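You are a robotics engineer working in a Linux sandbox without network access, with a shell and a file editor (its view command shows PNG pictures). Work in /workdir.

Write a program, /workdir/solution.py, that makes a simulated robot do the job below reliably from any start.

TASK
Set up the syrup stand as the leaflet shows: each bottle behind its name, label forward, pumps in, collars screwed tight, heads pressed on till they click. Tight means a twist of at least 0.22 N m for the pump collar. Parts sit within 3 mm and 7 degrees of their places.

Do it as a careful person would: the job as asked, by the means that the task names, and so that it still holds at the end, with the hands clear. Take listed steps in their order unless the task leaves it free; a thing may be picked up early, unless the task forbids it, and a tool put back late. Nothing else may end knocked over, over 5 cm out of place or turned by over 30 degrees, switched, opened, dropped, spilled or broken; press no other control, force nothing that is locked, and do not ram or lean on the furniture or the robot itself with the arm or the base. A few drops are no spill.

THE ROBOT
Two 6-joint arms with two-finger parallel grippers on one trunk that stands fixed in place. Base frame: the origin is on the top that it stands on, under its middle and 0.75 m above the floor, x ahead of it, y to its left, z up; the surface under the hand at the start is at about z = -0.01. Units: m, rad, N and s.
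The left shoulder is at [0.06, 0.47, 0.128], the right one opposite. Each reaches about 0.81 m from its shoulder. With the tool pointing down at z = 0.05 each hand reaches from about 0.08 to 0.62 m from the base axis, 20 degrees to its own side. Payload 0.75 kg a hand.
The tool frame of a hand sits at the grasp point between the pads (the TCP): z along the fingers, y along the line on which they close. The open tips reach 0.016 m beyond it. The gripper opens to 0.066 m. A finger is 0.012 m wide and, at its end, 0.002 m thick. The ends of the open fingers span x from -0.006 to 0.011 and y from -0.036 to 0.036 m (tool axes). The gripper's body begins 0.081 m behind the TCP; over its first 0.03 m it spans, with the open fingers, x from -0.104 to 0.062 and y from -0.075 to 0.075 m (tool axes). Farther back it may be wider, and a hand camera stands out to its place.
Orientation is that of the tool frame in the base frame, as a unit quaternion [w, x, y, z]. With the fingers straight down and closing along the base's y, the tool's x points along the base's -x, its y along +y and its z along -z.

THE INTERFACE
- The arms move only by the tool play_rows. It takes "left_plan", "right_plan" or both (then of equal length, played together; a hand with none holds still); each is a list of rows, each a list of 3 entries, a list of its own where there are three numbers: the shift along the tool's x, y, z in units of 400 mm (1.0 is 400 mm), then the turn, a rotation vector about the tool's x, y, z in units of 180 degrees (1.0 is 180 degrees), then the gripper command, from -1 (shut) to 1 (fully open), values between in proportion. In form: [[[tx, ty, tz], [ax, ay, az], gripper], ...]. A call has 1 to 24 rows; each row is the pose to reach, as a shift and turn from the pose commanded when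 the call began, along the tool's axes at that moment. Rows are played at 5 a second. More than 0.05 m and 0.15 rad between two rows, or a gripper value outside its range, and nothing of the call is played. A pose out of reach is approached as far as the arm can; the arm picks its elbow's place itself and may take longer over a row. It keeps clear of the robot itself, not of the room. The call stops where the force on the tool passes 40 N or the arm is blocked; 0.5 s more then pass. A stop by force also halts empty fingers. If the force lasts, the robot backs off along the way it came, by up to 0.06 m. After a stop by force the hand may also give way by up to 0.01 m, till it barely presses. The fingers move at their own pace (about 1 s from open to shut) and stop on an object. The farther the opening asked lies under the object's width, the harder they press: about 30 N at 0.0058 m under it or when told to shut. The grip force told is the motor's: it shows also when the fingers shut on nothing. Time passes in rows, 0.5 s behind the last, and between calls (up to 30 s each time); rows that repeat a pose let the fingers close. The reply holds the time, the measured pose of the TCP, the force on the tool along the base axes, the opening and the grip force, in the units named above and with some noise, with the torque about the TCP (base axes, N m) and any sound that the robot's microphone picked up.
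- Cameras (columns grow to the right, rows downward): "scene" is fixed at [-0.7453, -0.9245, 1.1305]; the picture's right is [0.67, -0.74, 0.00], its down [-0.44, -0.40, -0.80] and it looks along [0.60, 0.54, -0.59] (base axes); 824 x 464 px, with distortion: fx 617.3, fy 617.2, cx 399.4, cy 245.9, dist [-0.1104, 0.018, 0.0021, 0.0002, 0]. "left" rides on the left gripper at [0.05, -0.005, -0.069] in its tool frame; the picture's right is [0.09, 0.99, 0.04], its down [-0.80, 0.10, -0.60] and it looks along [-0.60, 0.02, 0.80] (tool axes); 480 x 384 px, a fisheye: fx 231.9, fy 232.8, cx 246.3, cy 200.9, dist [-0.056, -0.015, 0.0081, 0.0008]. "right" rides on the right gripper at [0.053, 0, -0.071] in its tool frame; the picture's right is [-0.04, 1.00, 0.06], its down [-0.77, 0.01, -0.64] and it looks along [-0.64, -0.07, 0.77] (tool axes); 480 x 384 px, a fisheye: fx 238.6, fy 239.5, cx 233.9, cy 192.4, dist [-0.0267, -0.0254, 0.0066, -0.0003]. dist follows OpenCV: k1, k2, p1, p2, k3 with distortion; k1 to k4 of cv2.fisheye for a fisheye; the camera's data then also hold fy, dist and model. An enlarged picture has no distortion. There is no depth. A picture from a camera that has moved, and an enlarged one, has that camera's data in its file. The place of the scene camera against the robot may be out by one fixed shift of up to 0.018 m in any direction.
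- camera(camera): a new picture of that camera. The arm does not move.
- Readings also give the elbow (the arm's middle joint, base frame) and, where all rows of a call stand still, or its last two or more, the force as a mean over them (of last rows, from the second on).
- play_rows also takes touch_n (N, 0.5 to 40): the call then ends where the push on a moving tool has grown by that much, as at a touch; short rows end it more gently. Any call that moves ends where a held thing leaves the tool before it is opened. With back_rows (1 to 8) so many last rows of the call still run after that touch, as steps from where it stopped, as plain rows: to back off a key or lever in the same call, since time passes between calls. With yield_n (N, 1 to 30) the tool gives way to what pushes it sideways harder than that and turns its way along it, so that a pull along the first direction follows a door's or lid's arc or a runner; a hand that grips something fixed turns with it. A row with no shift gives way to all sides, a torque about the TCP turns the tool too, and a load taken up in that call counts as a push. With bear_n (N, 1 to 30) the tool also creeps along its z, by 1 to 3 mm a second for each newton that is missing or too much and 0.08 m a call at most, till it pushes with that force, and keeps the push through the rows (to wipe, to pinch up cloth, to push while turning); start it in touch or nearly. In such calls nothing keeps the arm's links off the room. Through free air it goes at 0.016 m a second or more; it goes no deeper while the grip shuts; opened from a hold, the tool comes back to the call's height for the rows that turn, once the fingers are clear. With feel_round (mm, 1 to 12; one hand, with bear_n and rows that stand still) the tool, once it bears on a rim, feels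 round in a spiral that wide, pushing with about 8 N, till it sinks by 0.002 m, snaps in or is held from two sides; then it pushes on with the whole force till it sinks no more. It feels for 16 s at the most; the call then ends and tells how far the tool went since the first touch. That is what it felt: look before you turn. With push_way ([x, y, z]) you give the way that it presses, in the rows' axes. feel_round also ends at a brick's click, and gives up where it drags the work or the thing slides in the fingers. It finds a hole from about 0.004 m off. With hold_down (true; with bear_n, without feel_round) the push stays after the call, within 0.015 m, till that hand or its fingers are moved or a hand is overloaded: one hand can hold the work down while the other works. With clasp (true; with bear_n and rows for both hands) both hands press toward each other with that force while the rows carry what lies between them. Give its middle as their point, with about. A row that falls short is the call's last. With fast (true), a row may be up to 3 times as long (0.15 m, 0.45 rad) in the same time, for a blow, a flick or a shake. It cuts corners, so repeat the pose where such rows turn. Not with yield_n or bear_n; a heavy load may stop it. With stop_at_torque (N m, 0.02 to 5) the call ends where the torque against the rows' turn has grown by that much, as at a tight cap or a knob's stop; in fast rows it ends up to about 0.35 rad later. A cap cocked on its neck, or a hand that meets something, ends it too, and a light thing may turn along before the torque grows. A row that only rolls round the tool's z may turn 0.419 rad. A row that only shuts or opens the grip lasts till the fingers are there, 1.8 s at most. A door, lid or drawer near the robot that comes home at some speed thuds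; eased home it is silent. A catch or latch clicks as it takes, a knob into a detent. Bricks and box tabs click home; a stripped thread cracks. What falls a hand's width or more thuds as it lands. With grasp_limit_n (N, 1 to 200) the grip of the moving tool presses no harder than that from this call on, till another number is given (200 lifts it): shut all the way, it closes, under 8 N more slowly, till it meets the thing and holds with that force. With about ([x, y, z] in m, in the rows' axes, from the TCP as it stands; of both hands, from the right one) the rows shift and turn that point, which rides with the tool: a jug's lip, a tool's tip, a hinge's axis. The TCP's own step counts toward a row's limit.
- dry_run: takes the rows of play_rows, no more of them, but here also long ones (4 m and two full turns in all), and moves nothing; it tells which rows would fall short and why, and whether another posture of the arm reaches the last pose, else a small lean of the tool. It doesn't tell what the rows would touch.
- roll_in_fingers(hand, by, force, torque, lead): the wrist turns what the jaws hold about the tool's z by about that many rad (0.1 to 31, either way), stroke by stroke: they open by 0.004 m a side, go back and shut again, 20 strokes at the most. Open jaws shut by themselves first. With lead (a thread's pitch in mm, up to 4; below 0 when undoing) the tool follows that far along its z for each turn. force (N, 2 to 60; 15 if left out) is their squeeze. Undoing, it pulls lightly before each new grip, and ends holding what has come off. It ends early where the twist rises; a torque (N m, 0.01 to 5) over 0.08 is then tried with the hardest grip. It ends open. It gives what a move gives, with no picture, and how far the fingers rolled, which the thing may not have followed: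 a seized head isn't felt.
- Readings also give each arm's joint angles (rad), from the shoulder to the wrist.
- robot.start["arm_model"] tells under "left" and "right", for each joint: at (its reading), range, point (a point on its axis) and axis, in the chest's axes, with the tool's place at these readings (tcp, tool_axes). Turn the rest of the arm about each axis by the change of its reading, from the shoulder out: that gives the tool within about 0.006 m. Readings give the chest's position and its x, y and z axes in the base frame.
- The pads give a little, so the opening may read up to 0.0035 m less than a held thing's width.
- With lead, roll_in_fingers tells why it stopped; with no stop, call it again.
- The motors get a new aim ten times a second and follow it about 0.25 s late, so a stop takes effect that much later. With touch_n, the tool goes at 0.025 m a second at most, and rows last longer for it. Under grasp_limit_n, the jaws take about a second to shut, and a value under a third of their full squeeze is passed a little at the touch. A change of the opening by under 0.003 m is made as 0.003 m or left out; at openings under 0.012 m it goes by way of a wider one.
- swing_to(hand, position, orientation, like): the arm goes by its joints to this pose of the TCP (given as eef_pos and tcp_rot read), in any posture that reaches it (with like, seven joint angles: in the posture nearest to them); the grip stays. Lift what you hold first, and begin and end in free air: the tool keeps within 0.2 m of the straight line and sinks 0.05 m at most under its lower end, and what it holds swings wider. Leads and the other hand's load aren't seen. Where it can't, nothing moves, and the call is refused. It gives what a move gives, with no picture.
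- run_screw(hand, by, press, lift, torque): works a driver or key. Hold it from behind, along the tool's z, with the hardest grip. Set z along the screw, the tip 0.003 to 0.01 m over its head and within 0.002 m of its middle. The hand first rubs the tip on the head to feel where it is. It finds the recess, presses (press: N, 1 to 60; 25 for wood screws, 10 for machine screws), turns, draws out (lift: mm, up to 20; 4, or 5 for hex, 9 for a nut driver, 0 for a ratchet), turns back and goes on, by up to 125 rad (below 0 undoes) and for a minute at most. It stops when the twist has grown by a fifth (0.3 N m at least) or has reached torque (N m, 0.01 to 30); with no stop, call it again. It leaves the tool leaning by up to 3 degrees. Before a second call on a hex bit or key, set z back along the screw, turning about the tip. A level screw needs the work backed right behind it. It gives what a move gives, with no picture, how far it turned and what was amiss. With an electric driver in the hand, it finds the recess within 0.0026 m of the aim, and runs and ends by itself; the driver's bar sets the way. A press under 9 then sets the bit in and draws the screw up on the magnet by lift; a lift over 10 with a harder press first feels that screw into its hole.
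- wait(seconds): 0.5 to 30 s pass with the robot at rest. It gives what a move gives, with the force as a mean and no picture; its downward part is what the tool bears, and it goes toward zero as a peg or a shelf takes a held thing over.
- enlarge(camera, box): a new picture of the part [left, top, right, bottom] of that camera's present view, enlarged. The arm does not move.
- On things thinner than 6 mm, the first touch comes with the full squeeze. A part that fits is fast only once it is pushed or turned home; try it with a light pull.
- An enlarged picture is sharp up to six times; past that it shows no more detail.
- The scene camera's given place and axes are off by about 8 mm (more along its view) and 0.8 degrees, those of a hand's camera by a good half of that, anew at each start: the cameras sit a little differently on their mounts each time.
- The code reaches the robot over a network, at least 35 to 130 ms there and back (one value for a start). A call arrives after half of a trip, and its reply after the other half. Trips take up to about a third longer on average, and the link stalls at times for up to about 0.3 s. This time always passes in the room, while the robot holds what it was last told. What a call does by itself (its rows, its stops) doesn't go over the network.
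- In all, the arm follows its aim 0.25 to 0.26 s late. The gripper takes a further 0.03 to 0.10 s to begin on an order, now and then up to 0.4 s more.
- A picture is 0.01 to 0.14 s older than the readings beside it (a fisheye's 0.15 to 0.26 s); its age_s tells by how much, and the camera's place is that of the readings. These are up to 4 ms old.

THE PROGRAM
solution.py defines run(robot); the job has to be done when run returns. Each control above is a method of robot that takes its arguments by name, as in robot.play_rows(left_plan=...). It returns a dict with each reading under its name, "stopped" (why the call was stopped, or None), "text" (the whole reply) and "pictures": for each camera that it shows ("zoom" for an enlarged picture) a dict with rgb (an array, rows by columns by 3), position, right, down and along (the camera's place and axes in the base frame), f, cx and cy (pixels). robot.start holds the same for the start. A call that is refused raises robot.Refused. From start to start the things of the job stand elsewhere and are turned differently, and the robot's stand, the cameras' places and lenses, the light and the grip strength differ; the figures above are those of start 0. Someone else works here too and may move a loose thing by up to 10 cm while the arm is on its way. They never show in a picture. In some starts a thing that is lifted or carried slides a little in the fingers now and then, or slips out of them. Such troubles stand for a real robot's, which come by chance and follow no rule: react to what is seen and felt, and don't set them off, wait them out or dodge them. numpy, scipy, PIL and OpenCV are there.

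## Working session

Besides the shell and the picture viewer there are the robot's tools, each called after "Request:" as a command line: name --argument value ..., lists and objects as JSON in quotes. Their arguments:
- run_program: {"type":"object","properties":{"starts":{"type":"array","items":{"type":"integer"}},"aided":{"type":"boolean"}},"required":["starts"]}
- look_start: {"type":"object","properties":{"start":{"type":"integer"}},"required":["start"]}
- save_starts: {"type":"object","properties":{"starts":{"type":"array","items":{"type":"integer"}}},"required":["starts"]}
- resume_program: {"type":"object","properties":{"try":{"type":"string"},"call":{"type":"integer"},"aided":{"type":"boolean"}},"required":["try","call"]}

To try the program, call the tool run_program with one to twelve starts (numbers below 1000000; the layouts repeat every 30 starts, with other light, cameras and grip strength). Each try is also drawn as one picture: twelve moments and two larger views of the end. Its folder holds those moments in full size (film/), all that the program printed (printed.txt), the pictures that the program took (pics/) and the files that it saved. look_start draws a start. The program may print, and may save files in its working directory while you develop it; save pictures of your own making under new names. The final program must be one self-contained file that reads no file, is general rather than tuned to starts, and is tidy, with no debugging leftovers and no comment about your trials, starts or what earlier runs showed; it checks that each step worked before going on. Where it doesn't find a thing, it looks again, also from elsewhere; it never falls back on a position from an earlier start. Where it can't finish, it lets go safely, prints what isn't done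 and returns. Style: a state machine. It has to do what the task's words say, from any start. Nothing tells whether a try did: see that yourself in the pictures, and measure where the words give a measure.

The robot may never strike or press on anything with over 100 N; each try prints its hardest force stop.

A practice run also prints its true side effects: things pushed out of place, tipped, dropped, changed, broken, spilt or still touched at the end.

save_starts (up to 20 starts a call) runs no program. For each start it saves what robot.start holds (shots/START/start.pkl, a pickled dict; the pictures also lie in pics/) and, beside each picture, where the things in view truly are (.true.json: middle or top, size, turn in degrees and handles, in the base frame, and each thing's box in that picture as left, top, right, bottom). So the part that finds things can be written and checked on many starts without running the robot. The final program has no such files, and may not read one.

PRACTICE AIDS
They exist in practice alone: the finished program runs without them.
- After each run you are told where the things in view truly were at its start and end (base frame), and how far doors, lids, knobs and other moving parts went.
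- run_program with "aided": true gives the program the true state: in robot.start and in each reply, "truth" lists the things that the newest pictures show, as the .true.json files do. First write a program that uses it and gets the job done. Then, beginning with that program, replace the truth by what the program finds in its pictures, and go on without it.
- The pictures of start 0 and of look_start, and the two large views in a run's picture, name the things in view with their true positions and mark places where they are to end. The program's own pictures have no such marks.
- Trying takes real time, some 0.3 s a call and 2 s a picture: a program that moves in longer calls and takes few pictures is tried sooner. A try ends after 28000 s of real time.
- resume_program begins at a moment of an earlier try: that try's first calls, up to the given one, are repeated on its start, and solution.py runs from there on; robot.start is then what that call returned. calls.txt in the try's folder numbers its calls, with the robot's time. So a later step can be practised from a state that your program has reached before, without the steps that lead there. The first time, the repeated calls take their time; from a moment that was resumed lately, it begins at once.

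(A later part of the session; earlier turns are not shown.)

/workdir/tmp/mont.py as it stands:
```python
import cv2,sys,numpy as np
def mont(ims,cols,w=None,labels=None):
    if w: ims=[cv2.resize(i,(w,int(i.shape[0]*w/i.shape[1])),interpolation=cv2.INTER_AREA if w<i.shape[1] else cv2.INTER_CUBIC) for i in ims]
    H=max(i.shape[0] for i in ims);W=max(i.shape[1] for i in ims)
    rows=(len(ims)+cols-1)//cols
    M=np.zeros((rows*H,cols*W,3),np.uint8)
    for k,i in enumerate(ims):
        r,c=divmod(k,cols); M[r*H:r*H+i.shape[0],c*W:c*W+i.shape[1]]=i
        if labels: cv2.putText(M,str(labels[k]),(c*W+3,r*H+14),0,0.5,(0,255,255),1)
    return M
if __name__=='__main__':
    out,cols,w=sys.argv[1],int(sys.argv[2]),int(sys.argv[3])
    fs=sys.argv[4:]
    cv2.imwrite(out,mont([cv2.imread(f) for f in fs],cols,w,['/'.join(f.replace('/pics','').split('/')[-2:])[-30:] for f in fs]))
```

View /workdir/tmp/a.png

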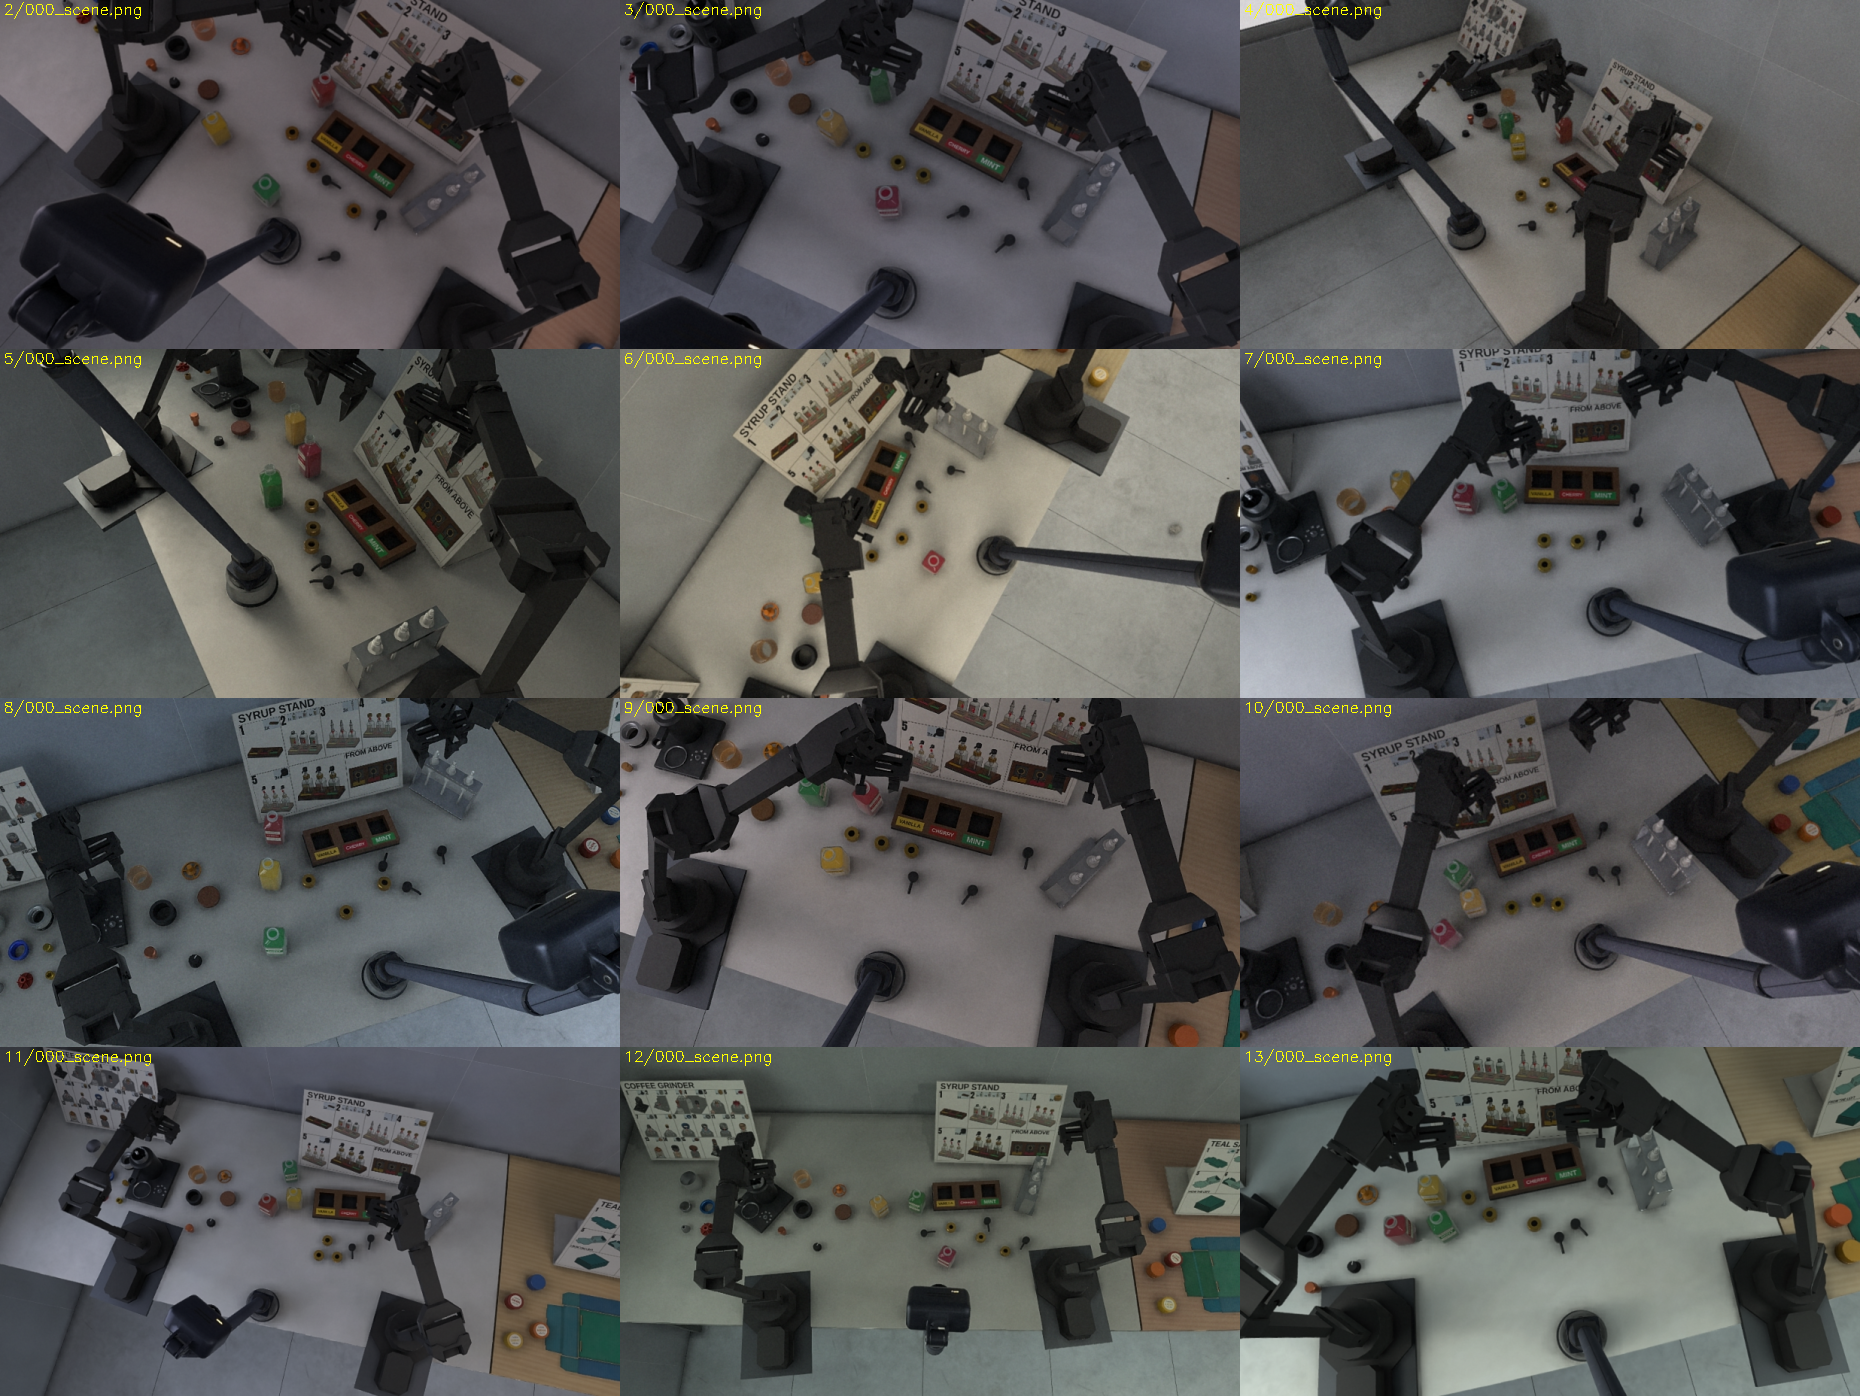

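```bash
cd /workdir && cat > tmp/truth.py <<'E'
import json,pickle
def things(s):
    out=[];seen=set()
    for c in ['scene','right','left']:
        for t in json.load(open(f'/workdir/shots/{s}/pics/000_{c}.true.json'))['things']:
            k=(t['name'],tuple(t['centre']))
            if k not in seen: seen.add(k); out.append(t)
    return out
E
python3 -c "
import sys; sys.path.insert(0,'tmp')
from truth import *
import numpy as np, collections, cv2
D=collections.defaultdict(list)
for s in range(40):
    for t in things(s): D[t['name']].append(t['centre']+t['size']+[t['yaw'],t['tilt']]+t['foot_top_z'])
np.set_printoptions(suppress=True,linewidth=200,precision=3)
for k,v in D.items():
    v=np.array(v); print(k,len(v)); print('  ',v.min(0)); print('  ',v.max(0))
from mont import mont
ims=[]
for s in range(36):
    im=np.full((260,380,3),255,np.uint8)
    P=lambda x,y:(int(190-y*330),int(240-x*330))
    for t in things(s):
        n=t['name'];c=(0,200,200) if 'vanilla' in n else (0,0,255) if 'cherry' in n else (0,180,0) if 'mint' in n else (0,128,255) if 'collar' in n else (0,0,0) if 'head' in n else (200,100,100)
        a=np.radians(t['yaw']);R=np.array([[np.cos(a),-np.sin(a)],[np.sin(a),np.cos(a)]])
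        pts=[P(*(np.array(t['centre'][:2])+R@np.array([i*t['size'][0]/2,j*t['size'][1]/2]))) for i,j in [(1,1),(1,-1),(-1,-1),(-1,1)]]
        cv2.polylines(im,[np.array(pts)],True,c,1)
    for p in [(0,0),(.06,.47),(.06,-.47)]: cv2.circle(im,P(*p),12,(0,0,0),1)
    cv2.rectangle(im,(0,0),(379,259),(0,0,0)); cv2.putText(im,str(s),(5,20),0,.6,(0,0,0))
    ims.append(im)
cv2.imwrite('tmp/a.png',mont(ims[:35],5))
"
cat > solution.py <<'E'
import numpy as np, cv2
def proj(p,X):
    d=np.array(X)-p['position']; x,y,z=d@p['right'],d@p['down'],d@p['along']
    r=(x*x+y*y)/z/z; k=1+p['dist'][0]*r+p['dist'][1]*r*r
    return p['cx']+p['f']*x/z*k,p['cy']+p['f']*y/z*k,p['f']/z
def run(robot):
    print([a for a in dir(robot)])
    p=robot.start['pictures']['scene']
    print(robot.start['truth'])
    T=robot.start['truth']
    if isinstance(T,dict): T=T.get('things',T)
    for t in T:
        if 'syrup' in t['name'] or 'pump' in t['name']:
            u,v,s=proj(p,t['centre']); h=max(max(t['size'])*s*0.55,40)
            try:
                r=robot.enlarge(camera='scene',box=[int(max(0,u-h)),int(max(0,v-h*.8)),int(min(824,u+h)),int(min(464,v+h*.8))])
                z=r['pictures']['zoom']; print(t['name'],z['rgb'].shape,{k:v for k,v in z.items() if k!='rgb'}, r['time_s'])
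            except robot.Refused as e: print(e)
    print(r['text'])
E
```

```text
vanilla syrup bottle 40
   [   0.142    0.01     0.046    0.048    0.048    0.113 -162.       0.      -0.01     0.103]
   [  0.463   0.366   0.058   0.052   0.052   0.121 166.      0.      0.      0.118]
syrup pump 120
   [   0.009   -0.486    0.071    0.025    0.025    0.14  -179.       0.       0.001    0.142]
   [  0.589  -0.197   0.084   0.027   0.027   0.151 179.      0.      0.011   0.159]
cherry syrup bottle 40
   [   0.107   -0.083    0.046    0.048    0.048    0.113 -134.       0.      -0.01     0.103]
   [  0.487   0.38    0.058   0.052   0.052   0.121 119.      0.      0.      0.118]
mint syrup bottle 40
   [   0.082   -0.006    0.046    0.048    0.048    0.113 -119.       0.      -0.01     0.103]
   [ 0.492  0.305  0.058  0.052  0.052  0.121 38.     0.     0.     0.118]
pump collar 120
   [   0.109   -0.283   -0.002    0.033    0.033    0.016 -144.       0.      -0.01     0.006]
   [  0.364   0.226   0.008   0.036   0.036   0.017 165.      0.      0.      0.016]
pump head 120
   [   0.035   -0.367    0.       0.024    0.052    0.02  -175.       0.      -0.01     0.01 ]
   [  0.445   0.156   0.01    0.026   0.056   0.021 175.      0.      0.      0.02 ]
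pump holder 37
   [  0.061  -0.464   0.046   0.17    0.066   0.111 -35.      0.     -0.01    0.101]
   [ 0.427 -0.203  0.057  0.183  0.072  0.119 28.     0.    -0.001  0.115]
syrup stand 33
   [   0.249   -0.099    0.005    0.236    0.098    0.03  -112.       0.      -0.01     0.02 ]
   [  0.417   0.062   0.015   0.254   0.105   0.032 -83.      0.     -0.001   0.03 ]
syrup stand leaflet 33
   [   0.48    -0.164    0.123    0.42     0.193    0.265 -112.       0.      -0.01     0.255]
   [  0.624   0.166   0.132   0.42    0.193   0.265 -82.      0.     -0.001   0.265]
wooden hopper lid 24
   [   0.227    0.298    0.       0.056    0.056    0.02  -130.       0.      -0.01     0.01 ]
   [  0.377   0.455   0.009   0.056   0.056   0.02  -43.      0.     -0.001   0.019]
blue tin 1
   [  0.169  -0.719   0.011   0.052   0.052   0.032 -94.      0.     -0.005   0.027]
   [  0.169  -0.719   0.011   0.052   0.052   0.032 -94.      0.     -0.005   0.027]
finger guard 10
   [   0.382    0.287    0.006    0.049    0.049    0.027 -154.       0.      -0.009    0.02 ]
   [  0.457   0.477   0.012   0.053   0.053   0.029 -64.      0.     -0.003   0.026]
rubber bellows 7
   [   0.265    0.362    0.01     0.054    0.054    0.032 -141.       0.      -0.009    0.028]
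   [  0.381   0.513   0.017   0.063   0.063   0.036 -82.      0.      0.      0.033]
bean hopper 7
   [   0.364    0.38     0.017    0.054    0.054    0.047 -151.       0.      -0.009    0.04 ]
   [  0.49    0.483   0.025   0.059   0.059   0.054 -67.      0.      0.      0.051]
copper grounds spout 3
   [   0.28     0.446    0.012    0.024    0.024    0.037 -120.       0.      -0.007    0.031]
   [  0.307   0.474   0.019   0.027   0.027   0.041 -55.      0.      0.      0.039]
coffee grinder base 5
   [   0.301    0.523    0.065    0.134    0.164    0.148 -131.       0.      -0.009    0.139]
   [  0.417   0.561   0.079   0.149   0.182   0.164 -54.      0.      0.      0.161]
```

View /workdir/tmp/a.png

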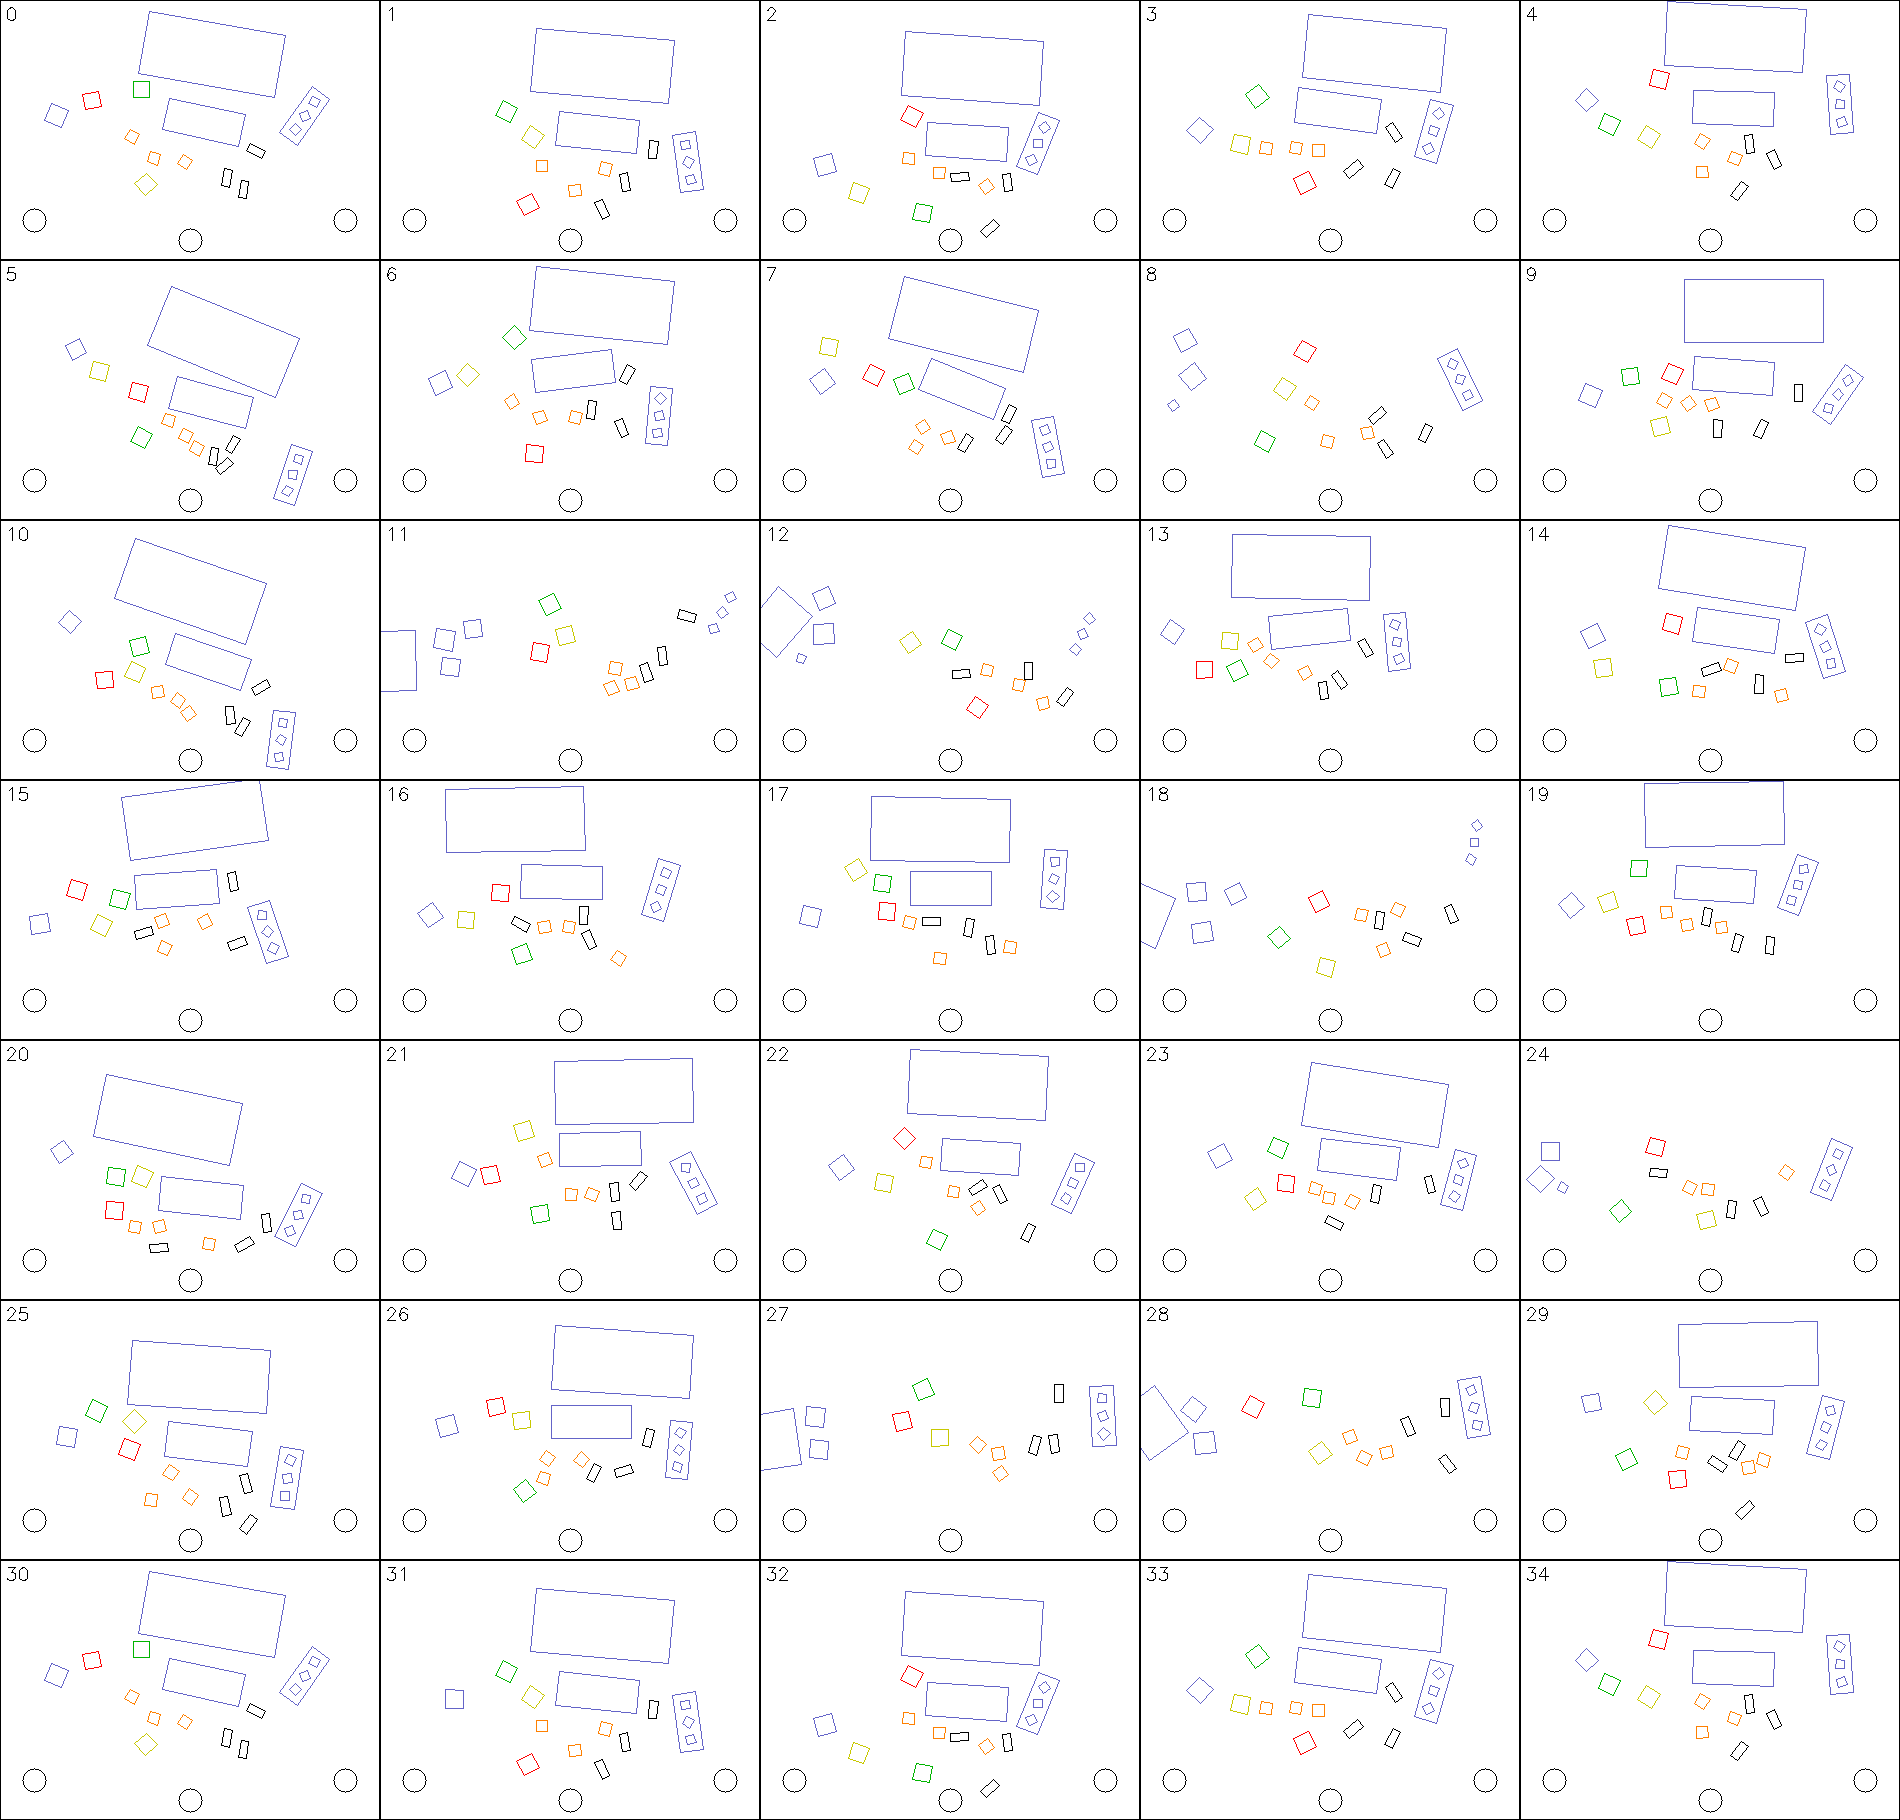

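Request:
run_program --starts '[8]' --aided true

```text
start 8: the program crashed; ended at 0 s after 1 calls; force stops 0; side effects: none; picture: runs/004_start8/film.png
truly, at the start (base frame, m): vanilla syrup bottle middle [0.337, 0.137, 0.056], turned 146.0 degrees; syrup pump middle [0.318, -0.417, 0.081], turned 27.0 degrees; cherry syrup bottle middle [0.45, 0.076, 0.056], turned -121.0 degrees; syrup pump middle [0.365, -0.395, 0.081], turned 161.0 degrees; mint syrup bottle middle [0.177, 0.197, 0.056], turned -118.0 degrees; syrup pump middle [0.411, -0.372, 0.081], turned 154.0 degrees; pump collar middle [0.178, 0.008, 0.007], turned -104.0 degrees; pump head middle [0.255, -0.144, 0.009], turned 43.0 degrees; pump collar middle [0.294, 0.054, 0.007], turned -122.0 degrees; pump head middle [0.156, -0.167, 0.009], turned -57.0 degrees; pump collar middle [0.203, -0.114, 0.007], turned -77.0 degrees; pump head middle [0.202, -0.29, 0.009], turned -115.0 degrees; pump holder middle [0.365, -0.395, 0.055], turned 26.0 degrees; rubber bellows middle [0.374, 0.416, 0.015], turned -141.0 degrees; bean hopper middle [0.484, 0.439, 0.024], turned -151.0 degrees; copper grounds spout middle [0.287, 0.474, 0.019], turned -55.0 degrees
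truly, at the end (base frame, m): vanilla syrup bottle middle [0.337, 0.137, 0.056], turned 146.0 degrees; syrup pump middle [0.318, -0.417, 0.081], turned 27.0 degrees; cherry syrup bottle middle [0.45, 0.076, 0.056], turned -121.0 degrees; syrup pump middle [0.365, -0.395, 0.081], turned 161.0 degrees; mint syrup bottle middle [0.177, 0.197, 0.056], turned -118.0 degrees; syrup pump middle [0.411, -0.372, 0.081], turned 154.0 degrees; pump collar middle [0.178, 0.008, 0.007], turned -104.0 degrees; pump head middle [0.255, -0.144, 0.009], turned 43.0 degrees; pump collar middle [0.294, 0.054, 0.007], turned -122.0 degrees; pump head middle [0.156, -0.167, 0.009], turned -57.0 degrees; pump collar middle [0.203, -0.114, 0.007], turned -77.0 degrees; pump head middle [0.202, -0.29, 0.009], turned -115.0 degrees; pump holder middle [0.365, -0.395, 0.055], turned 26.0 degrees; rubber bellows middle [0.374, 0.416, 0.015], turned -141.0 degrees; bean hopper middle [0.484, 0.439, 0.024], turned -151.0 degrees; copper grounds spout middle [0.287, 0.474, 0.019], turned -55.0 degrees
9, 0.115], 'yaw': -121.0, 'tilt': 0, 'foot_top_z': [-0.001, 0.113]}, {'name': 'syrup pump', 'centre': [0.365, -0.395, 0.081], 'size': [0.025, 0.025, 0.143], 'yaw': 161.0, 'tilt': 0, 'foot_top_z': [0.01, 0.153]}, {'name': 'mint syrup bottle', 'centre': [0.177, 0.197, 0.056], 'size': [0.049, 0.049, 0.115], 'yaw': -118.0, 'tilt': 0, 'foot_top_z': [-0.001, 0.113]}, {'name': 'syrup pump', 'centre': [0.411, -0.372, 0.081], 'size': [0.025, 0.025, 0.143], 'yaw': 154.0, 'tilt': 0, 'foot_top_z': [0.01, 0.153]}, {'name': 'pump collar', 'centre': [0.178, 0.008, 0.007], 'size': [0.034, 0.034, 0.016], 'yaw': -104.0, 'tilt': 0, 'foot_top_z': [-0.001, 0.015]}, {'name': 'pump head', 'centre': [0.255, -0.144, 0.009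], 'size': [0.024, 0.053, 0.02], 'yaw': 43.0, 'tilt': 0, 'foot_top_z': [-0.001, 0.019]}, {'name': 'pump collar', 'centre': [0.294, 0.054, 0.007], 'size': [0.034, 0.034, 0.016], 'yaw': -122.0, 'tilt': 0, 'foot_top_z': [-0.001, 0.015]}, {'name': 'pump head', 'centre': [0.156, -0.167, 0.009], 'size': [0.024, 0.053, 0.02], 'yaw': -57.0, 'tilt': 0, 'foot_top_z': [-0.001, 0.019]}, {'name': 'pump collar', 'centre': [0.203, -0.114, 0.007], 'size': [0.034, 0.034, 0.016], 'yaw': -77.0, 'tilt': 0, 'foot_top_z': [-0.001, 0.015]}, {'name': 'pump head', 'centre': [0.202, -0.29, 0.009], 'size': [0.024, 0.053, 0.02], 'yaw': -115.0, 'tilt': 0, 'foot_top_z': [-0.001, 0.019]}, {'name': 'pump holder', 'centre': [0.365, -0.395, 0.055], 'size': [0.173, 0.068, 0.113], 'yaw': 26.0, 'tilt': 0, 'foot_top_z': [-0.001, 0.111]}, {'name': 'rubber bellows', 'centre': [0.374, 0.416, 0.015], 'size': [0.061, 0.061, 0.032], 'yaw': -141.0, 'tilt': 0, 'foot_top_z': [-0.001, 0.031]}, {'name': 'bean hopper', 'centre': [0.484, 0.439, 0.024], 'size': [0.054, 0.054, 0.051], 'yaw': -151.0, 'tilt': 0, 'foot_top_z': [-0.001, 0.05]}, {'name': 'copper grounds spout', 'centre': [0.287, 0.474, 0.019], 'size': [0.027, 0.027, 0.041], 'yaw': -55.0, 'tilt': 0, 'foot_top_z': [-0.001, 0.039]}]
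Traceback (most recent call last):
  File "solution.py", line 17, in run
    z=r['pictures']['zoom']; print(t['name'],z['rgb'].shape,{k:v for k,v in z.items() if k!='rgb'}, r['time_s'])
                                                                                                    ~^^^^^^^^^^
KeyError: 'time_s'
```

```bash
cd /workdir && head -c 900 runs/004_start8/printed.txt; ls runs/004_start8 runs/004_start8/*/; cat > solution.py <<'E'
import numpy as np, cv2
def proj(p,X):
    d=np.array(X)-p['position']; x,y,z=d@p['right'],d@p['down'],d@p['along']
    r=(x*x+y*y)/z/z; k=1+p['dist'][0]*r+p['dist'][1]*r*r
    return p['cx']+p['f']*x/z*k,p['cy']+p['f']*y/z*k,p['f']/z
def run(robot):
    for box in [[300,0,550,165],[310,0,430,80],[420,0,540,80],[320,70,440,160],[420,55,540,140],[390,130,540,230],[530,60,660,160],[310,140,440,260],[470,180,610,280],[320,290,410,350]]:
        r=robot.enlarge(camera='scene',box=box)
        z=r['pictures']['zoom']; print(z['rgb'].shape,{k:v for k,v in z.items() if k!='rgb'})
    print(r['text'], r.keys())
    r=robot.enlarge(camera='right',box=[100,0,380,250])
    z=r['pictures']['zoom']; print(z['rgb'].shape,{k:v for k,v in z.items() if k!='rgb'})
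    r=robot.camera(camera='right')
    print(r['text'], r.keys())
    r=robot.play_rows(right_plan=[[[0,0,0],[0,0,0],1]])
    print(r['text'], r.keys(), r['pictures'].keys())
E
```

```text
['Refused', '__class__', '__copy__', '__deepcopy__', '__delattr__', '__dict__', '__dir__', '__doc__', '__eq__', '__firstlineno__', '__format__', '__ge__', '__getattr__', '__getattribute__', '__getstate__', '__gt__', '__hash__', '__init__', '__init_subclass__', '__le__', '__lt__', '__module__', '__ne__', '__new__', '__reduce__', '__reduce_ex__', '__repr__', '__setattr__', '__sizeof__', '__static_attributes__', '__str__', '__subclasshook__', '__weakref__', '_answer', '_n', 'start']
[{'name': 'vanilla syrup bottle', 'centre': [0.337, 0.137, 0.056], 'size': [0.049, 0.049, 0.115], 'yaw': 146.0, 'tilt': 0, 'foot_top_z': [-0.001, 0.113]}, {'name': 'syrup pump', 'centre': [0.318, -0.417, 0.081], 'size': [0.025, 0.025, 0.143], 'yaw': 27.0, 'tilt': 0, 'foot_top_z': [0.01, 0.153]}, {'name': 'cherry syrup bottle', 'centre': [0.45, 0.076, 0.056], 'size': [0.049, 0.049, 0.115], 'yaw': -121.0, 'tilt': runs/004_start8:
calls.txt
film
film.png
pics
printed.txt
solution.py

runs/004_start8/film/:
00_0s.png
01_0s.png
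02_0s.png
03_0s.png
04_0s.png
05_0s.png
06_0s.png
07_0s.png
08_0s.png
09_0s.png
10_0s.png
11_0s.png

runs/004_start8/pics/:
000_left.json
000_left.png
000_right.json
000_right.png
000_scene.json
000_scene.png
001_zoom.json
001_zoom.png
```

Request:
run_program --starts '[8]' --aided true

```text
start 8: the program ran to its end; ended at 2 s after 13 calls; force stops 0; side effects: none; picture: runs/005_start8/film.png
truly, at the start (base frame, m): vanilla syrup bottle middle [0.337, 0.137, 0.056], turned 146.0 degrees; syrup pump middle [0.318, -0.417, 0.081], turned 27.0 degrees; cherry syrup bottle middle [0.45, 0.076, 0.056], turned -121.0 degrees; syrup pump middle [0.365, -0.395, 0.081], turned 161.0 degrees; mint syrup bottle middle [0.177, 0.197, 0.056], turned -118.0 degrees; syrup pump middle [0.411, -0.372, 0.081], turned 154.0 degrees; pump collar middle [0.178, 0.008, 0.007], turned -104.0 degrees; pump head middle [0.255, -0.144, 0.009], turned 43.0 degrees; pump collar middle [0.294, 0.054, 0.007], turned -122.0 degrees; pump head middle [0.156, -0.167, 0.009], turned -57.0 degrees; pump collar middle [0.203, -0.114, 0.007], turned -77.0 degrees; pump head middle [0.202, -0.29, 0.009], turned -115.0 degrees; pump holder middle [0.365, -0.395, 0.055], turned 26.0 degrees; rubber bellows middle [0.374, 0.416, 0.015], turned -141.0 degrees; bean hopper middle [0.484, 0.439, 0.024], turned -151.0 degrees; copper grounds spout middle [0.287, 0.474, 0.019], turned -55.0 degrees
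truly, at the end (base frame, m): vanilla syrup bottle middle [0.337, 0.137, 0.056], turned 146.0 degrees; syrup pump middle [0.318, -0.417, 0.081], turned 27.0 degrees; cherry syrup bottle middle [0.45, 0.076, 0.056], turned -121.0 degrees; syrup pump middle [0.365, -0.395, 0.081], turned 161.0 degrees; mint syrup bottle middle [0.177, 0.197, 0.056], turned -118.0 degrees; syrup pump middle [0.411, -0.372, 0.081], turned 154.0 degrees; pump collar middle [0.178, 0.008, 0.007], turned -104.0 degrees; pump head middle [0.255, -0.144, 0.009], turned 43.0 degrees; pump collar middle [0.294, 0.054, 0.007], turned -122.0 degrees; pump head middle [0.156, -0.167, 0.009], turned -57.0 degrees; pump collar middle [0.203, -0.114, 0.007], turned -77.0 degrees; pump head middle [0.202, -0.29, 0.009], turned -115.0 degrees; pump holder middle [0.365, -0.395, 0.055], turned 26.0 degrees; rubber bellows middle [0.374, 0.416, 0.015], turned -141.0 degrees; bean hopper middle [0.484, 0.439, 0.024], turned -151.0 degrees; copper grounds spout middle [0.287, 0.474, 0.019], turned -55.0 degrees
44, -0.8958,  0.    ]), 'down': array([-0.8134,  0.4035, -0.4189]), 'along': array([ 0.3753, -0.1862, -0.908 ]), 'f': 2248.6, 'cx': 550.5, 'cy': 351.6, 'age_s': 0.095}
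(460, 824, 3) {'position': array([-0.1052,  0.2283,  1.0338]), 'right': array([-0.4444, -0.8958,  0.    ]), 'down': array([-0.8134,  0.4035, -0.4189]), 'along': array([ 0.3753, -0.1862, -0.908 ]), 'f': 2673.1, 'cx': -182.3, 'cy': 237.5, 'age_s': 0.095}
(460, 824, 3) {'position': array([-0.1052,  0.2283,  1.0338]), 'right': array([-0.4444, -0.8958,  0.    ]), 'down': array([-0.8134,  0.4035, -0.4189]), 'along': array([ 0.3753, -0.1862, -0.908 ]), 'f': 4451.4, 'cx': 762.3, 'cy': -440.6, 'age_s': 0.096}
7.58 times; it has an f, cx and cy of its own dict_keys(['stopped', 'text', '7.58 times; it has an f, cx and cy of its own', 'truth', 'pictures'])
(480, 480, 3) {'position': array([ 0.3016, -0.2889,  0.303 ]), 'right': array([ 0.0845,  0.9965, -0.0045]), 'down': array([ 0.7718, -0.0626,  0.6327]), 'along': array([ 0.6303, -0.0569, -0.7743]), 'f': 111.9, 'cx': 239.8, 'cy': 239.8, 'age_s': 0.221}
taken dict_keys(['stopped', 'text', 'taken', 'truth', 'pictures'])
time_s: 2.0
left_eef_pos: [0.3959, 0.4709, 0.226]
left_tcp_rot: [-0.006, 0.0, 1.0, -0.001]
left_contact_force: [1.3, 0.4, 2.3]
left_mean force: [1.34, -0.43, 1.05]
left_ft_torque: [-0.04, 0.1, 0.02]
left_finger_gap: 0.066
left_grasp_force: 0.0
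left_joint angles: [-0.003, -0.07, 0.0, 1.658, 0.002, 1.566, -0.003]
left_elbow: [0.0991, 0.47, 0.4308]
right_eef_pos: [0.3541, -0.2971, 0.2321]
right_tcp_rot: [-0.006, -0.002, 1.0, -0.004]
right_contact_force: [0.8, 0.9, 1.4]
right_mean force: [1.0, 0.57, 0.93]
right_ft_torque: [-0.11, 0.11, 0.01]
right_finger_gap: 0.066
right_grasp_force: 0.1
right_joint angles: [0.532, -0.052, 0.0, 1.62, 0.0, 1.588, 0.529]
right_elbow: [0.0979, -0.4479, 0.431]
right joints allow a turn about the tool's z of: [2.443, -3.491]
chest position: [-0.0001, -0.0, 0.128]
chest axes: [[1.0, 0.0, 0.0], [0.0, 1.0, 0.0], [0.0, 0.0, 1.0]] dict_keys(['stopped', 'text', 'time_s', 'left_eef_pos', 'left_tcp_rot', 'left_contact_force', 'left_mean force', 'left_ft_torque', 'left_finger_gap', 'left_grasp_force', 'left_joint angles', 'left_elbow', 'right_eef_pos', 'right_tcp_rot', 'right_contact_force', 'right_mean force', 'right_ft_torque', 'right_finger_gap', 'right_grasp_force', 'right_joint angles', 'right_elbow', "right joints allow a turn about the tool's z of", 'chest position', 'chest axes', 'truth', 'pictures']) dict_keys([])
```

```bash
cd /workdir && cat runs/005_start8/printed.txt | cut -c1-30,180-300 | head -12; python3 tmp/mont.py tmp/a.png 2 824 runs/005_start8/pics/00[1-6]_zoom.png;  python3 tmp/mont.py tmp/b.png 2 0 runs/005_start8/pics/00[7-9]_zoom.png runs/005_start8/pics/01*.png
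```

```text
(460, 824, 3) {'position': arr.1862, -0.908 ]), 'f': 1588.6, 'cx': 372.6, 'cy': 639.7, 'age_s': 0.095}
(460, 824, 3) {'position': arr.1862, -0.908 ]), 'f': 3232.7, 'cx': 642.3, 'cy': 1297.9, 'age_s': 0.105}
(460, 824, 3) {'position': arr.1862, -0.908 ]), 'f': 3215.7, 'cx': 25.1, 'cy': 1293.5, 'age_s': 0.106}
(460, 824, 3) {'position': arr.1862, -0.908 ]), 'f': 2957.5, 'cx': 569.6, 'cy': 820.1, 'age_s': 0.106}
(460, 824, 3) {'position': arr.1862, -0.908 ]), 'f': 3098.4, 'cx': 41.9, 'cy': 943.0, 'age_s': 0.083}
(460, 824, 3) {'position': arr.1862, -0.908 ]), 'f': 2687.3, 'cx': 162.1, 'cy': 467.5, 'age_s': 0.094}
(460, 824, 3) {'position': arr.1862, -0.908 ]), 'f': 2582.8, 'cx': -416.8, 'cy': 775.6, 'age_s': 0.084}
(460, 824, 3) {'position': arr.1862, -0.908 ]), 'f': 2248.6, 'cx': 550.5, 'cy': 351.6, 'age_s': 0.095}
(460, 824, 3) {'position': arr.1862, -0.908 ]), 'f': 2673.1, 'cx': -182.3, 'cy': 237.5, 'age_s': 0.095}
(460, 824, 3) {'position': arr.1862, -0.908 ]), 'f': 4451.4, 'cx': 762.3, 'cy': -440.6, 'age_s': 0.096}
7.58 times; it has an f, cx an
(480, 480, 3) {'position': arr.0569, -0.7743]), 'f': 111.9, 'cx': 239.8, 'cy': 239.8, 'age_s': 0.221}
```

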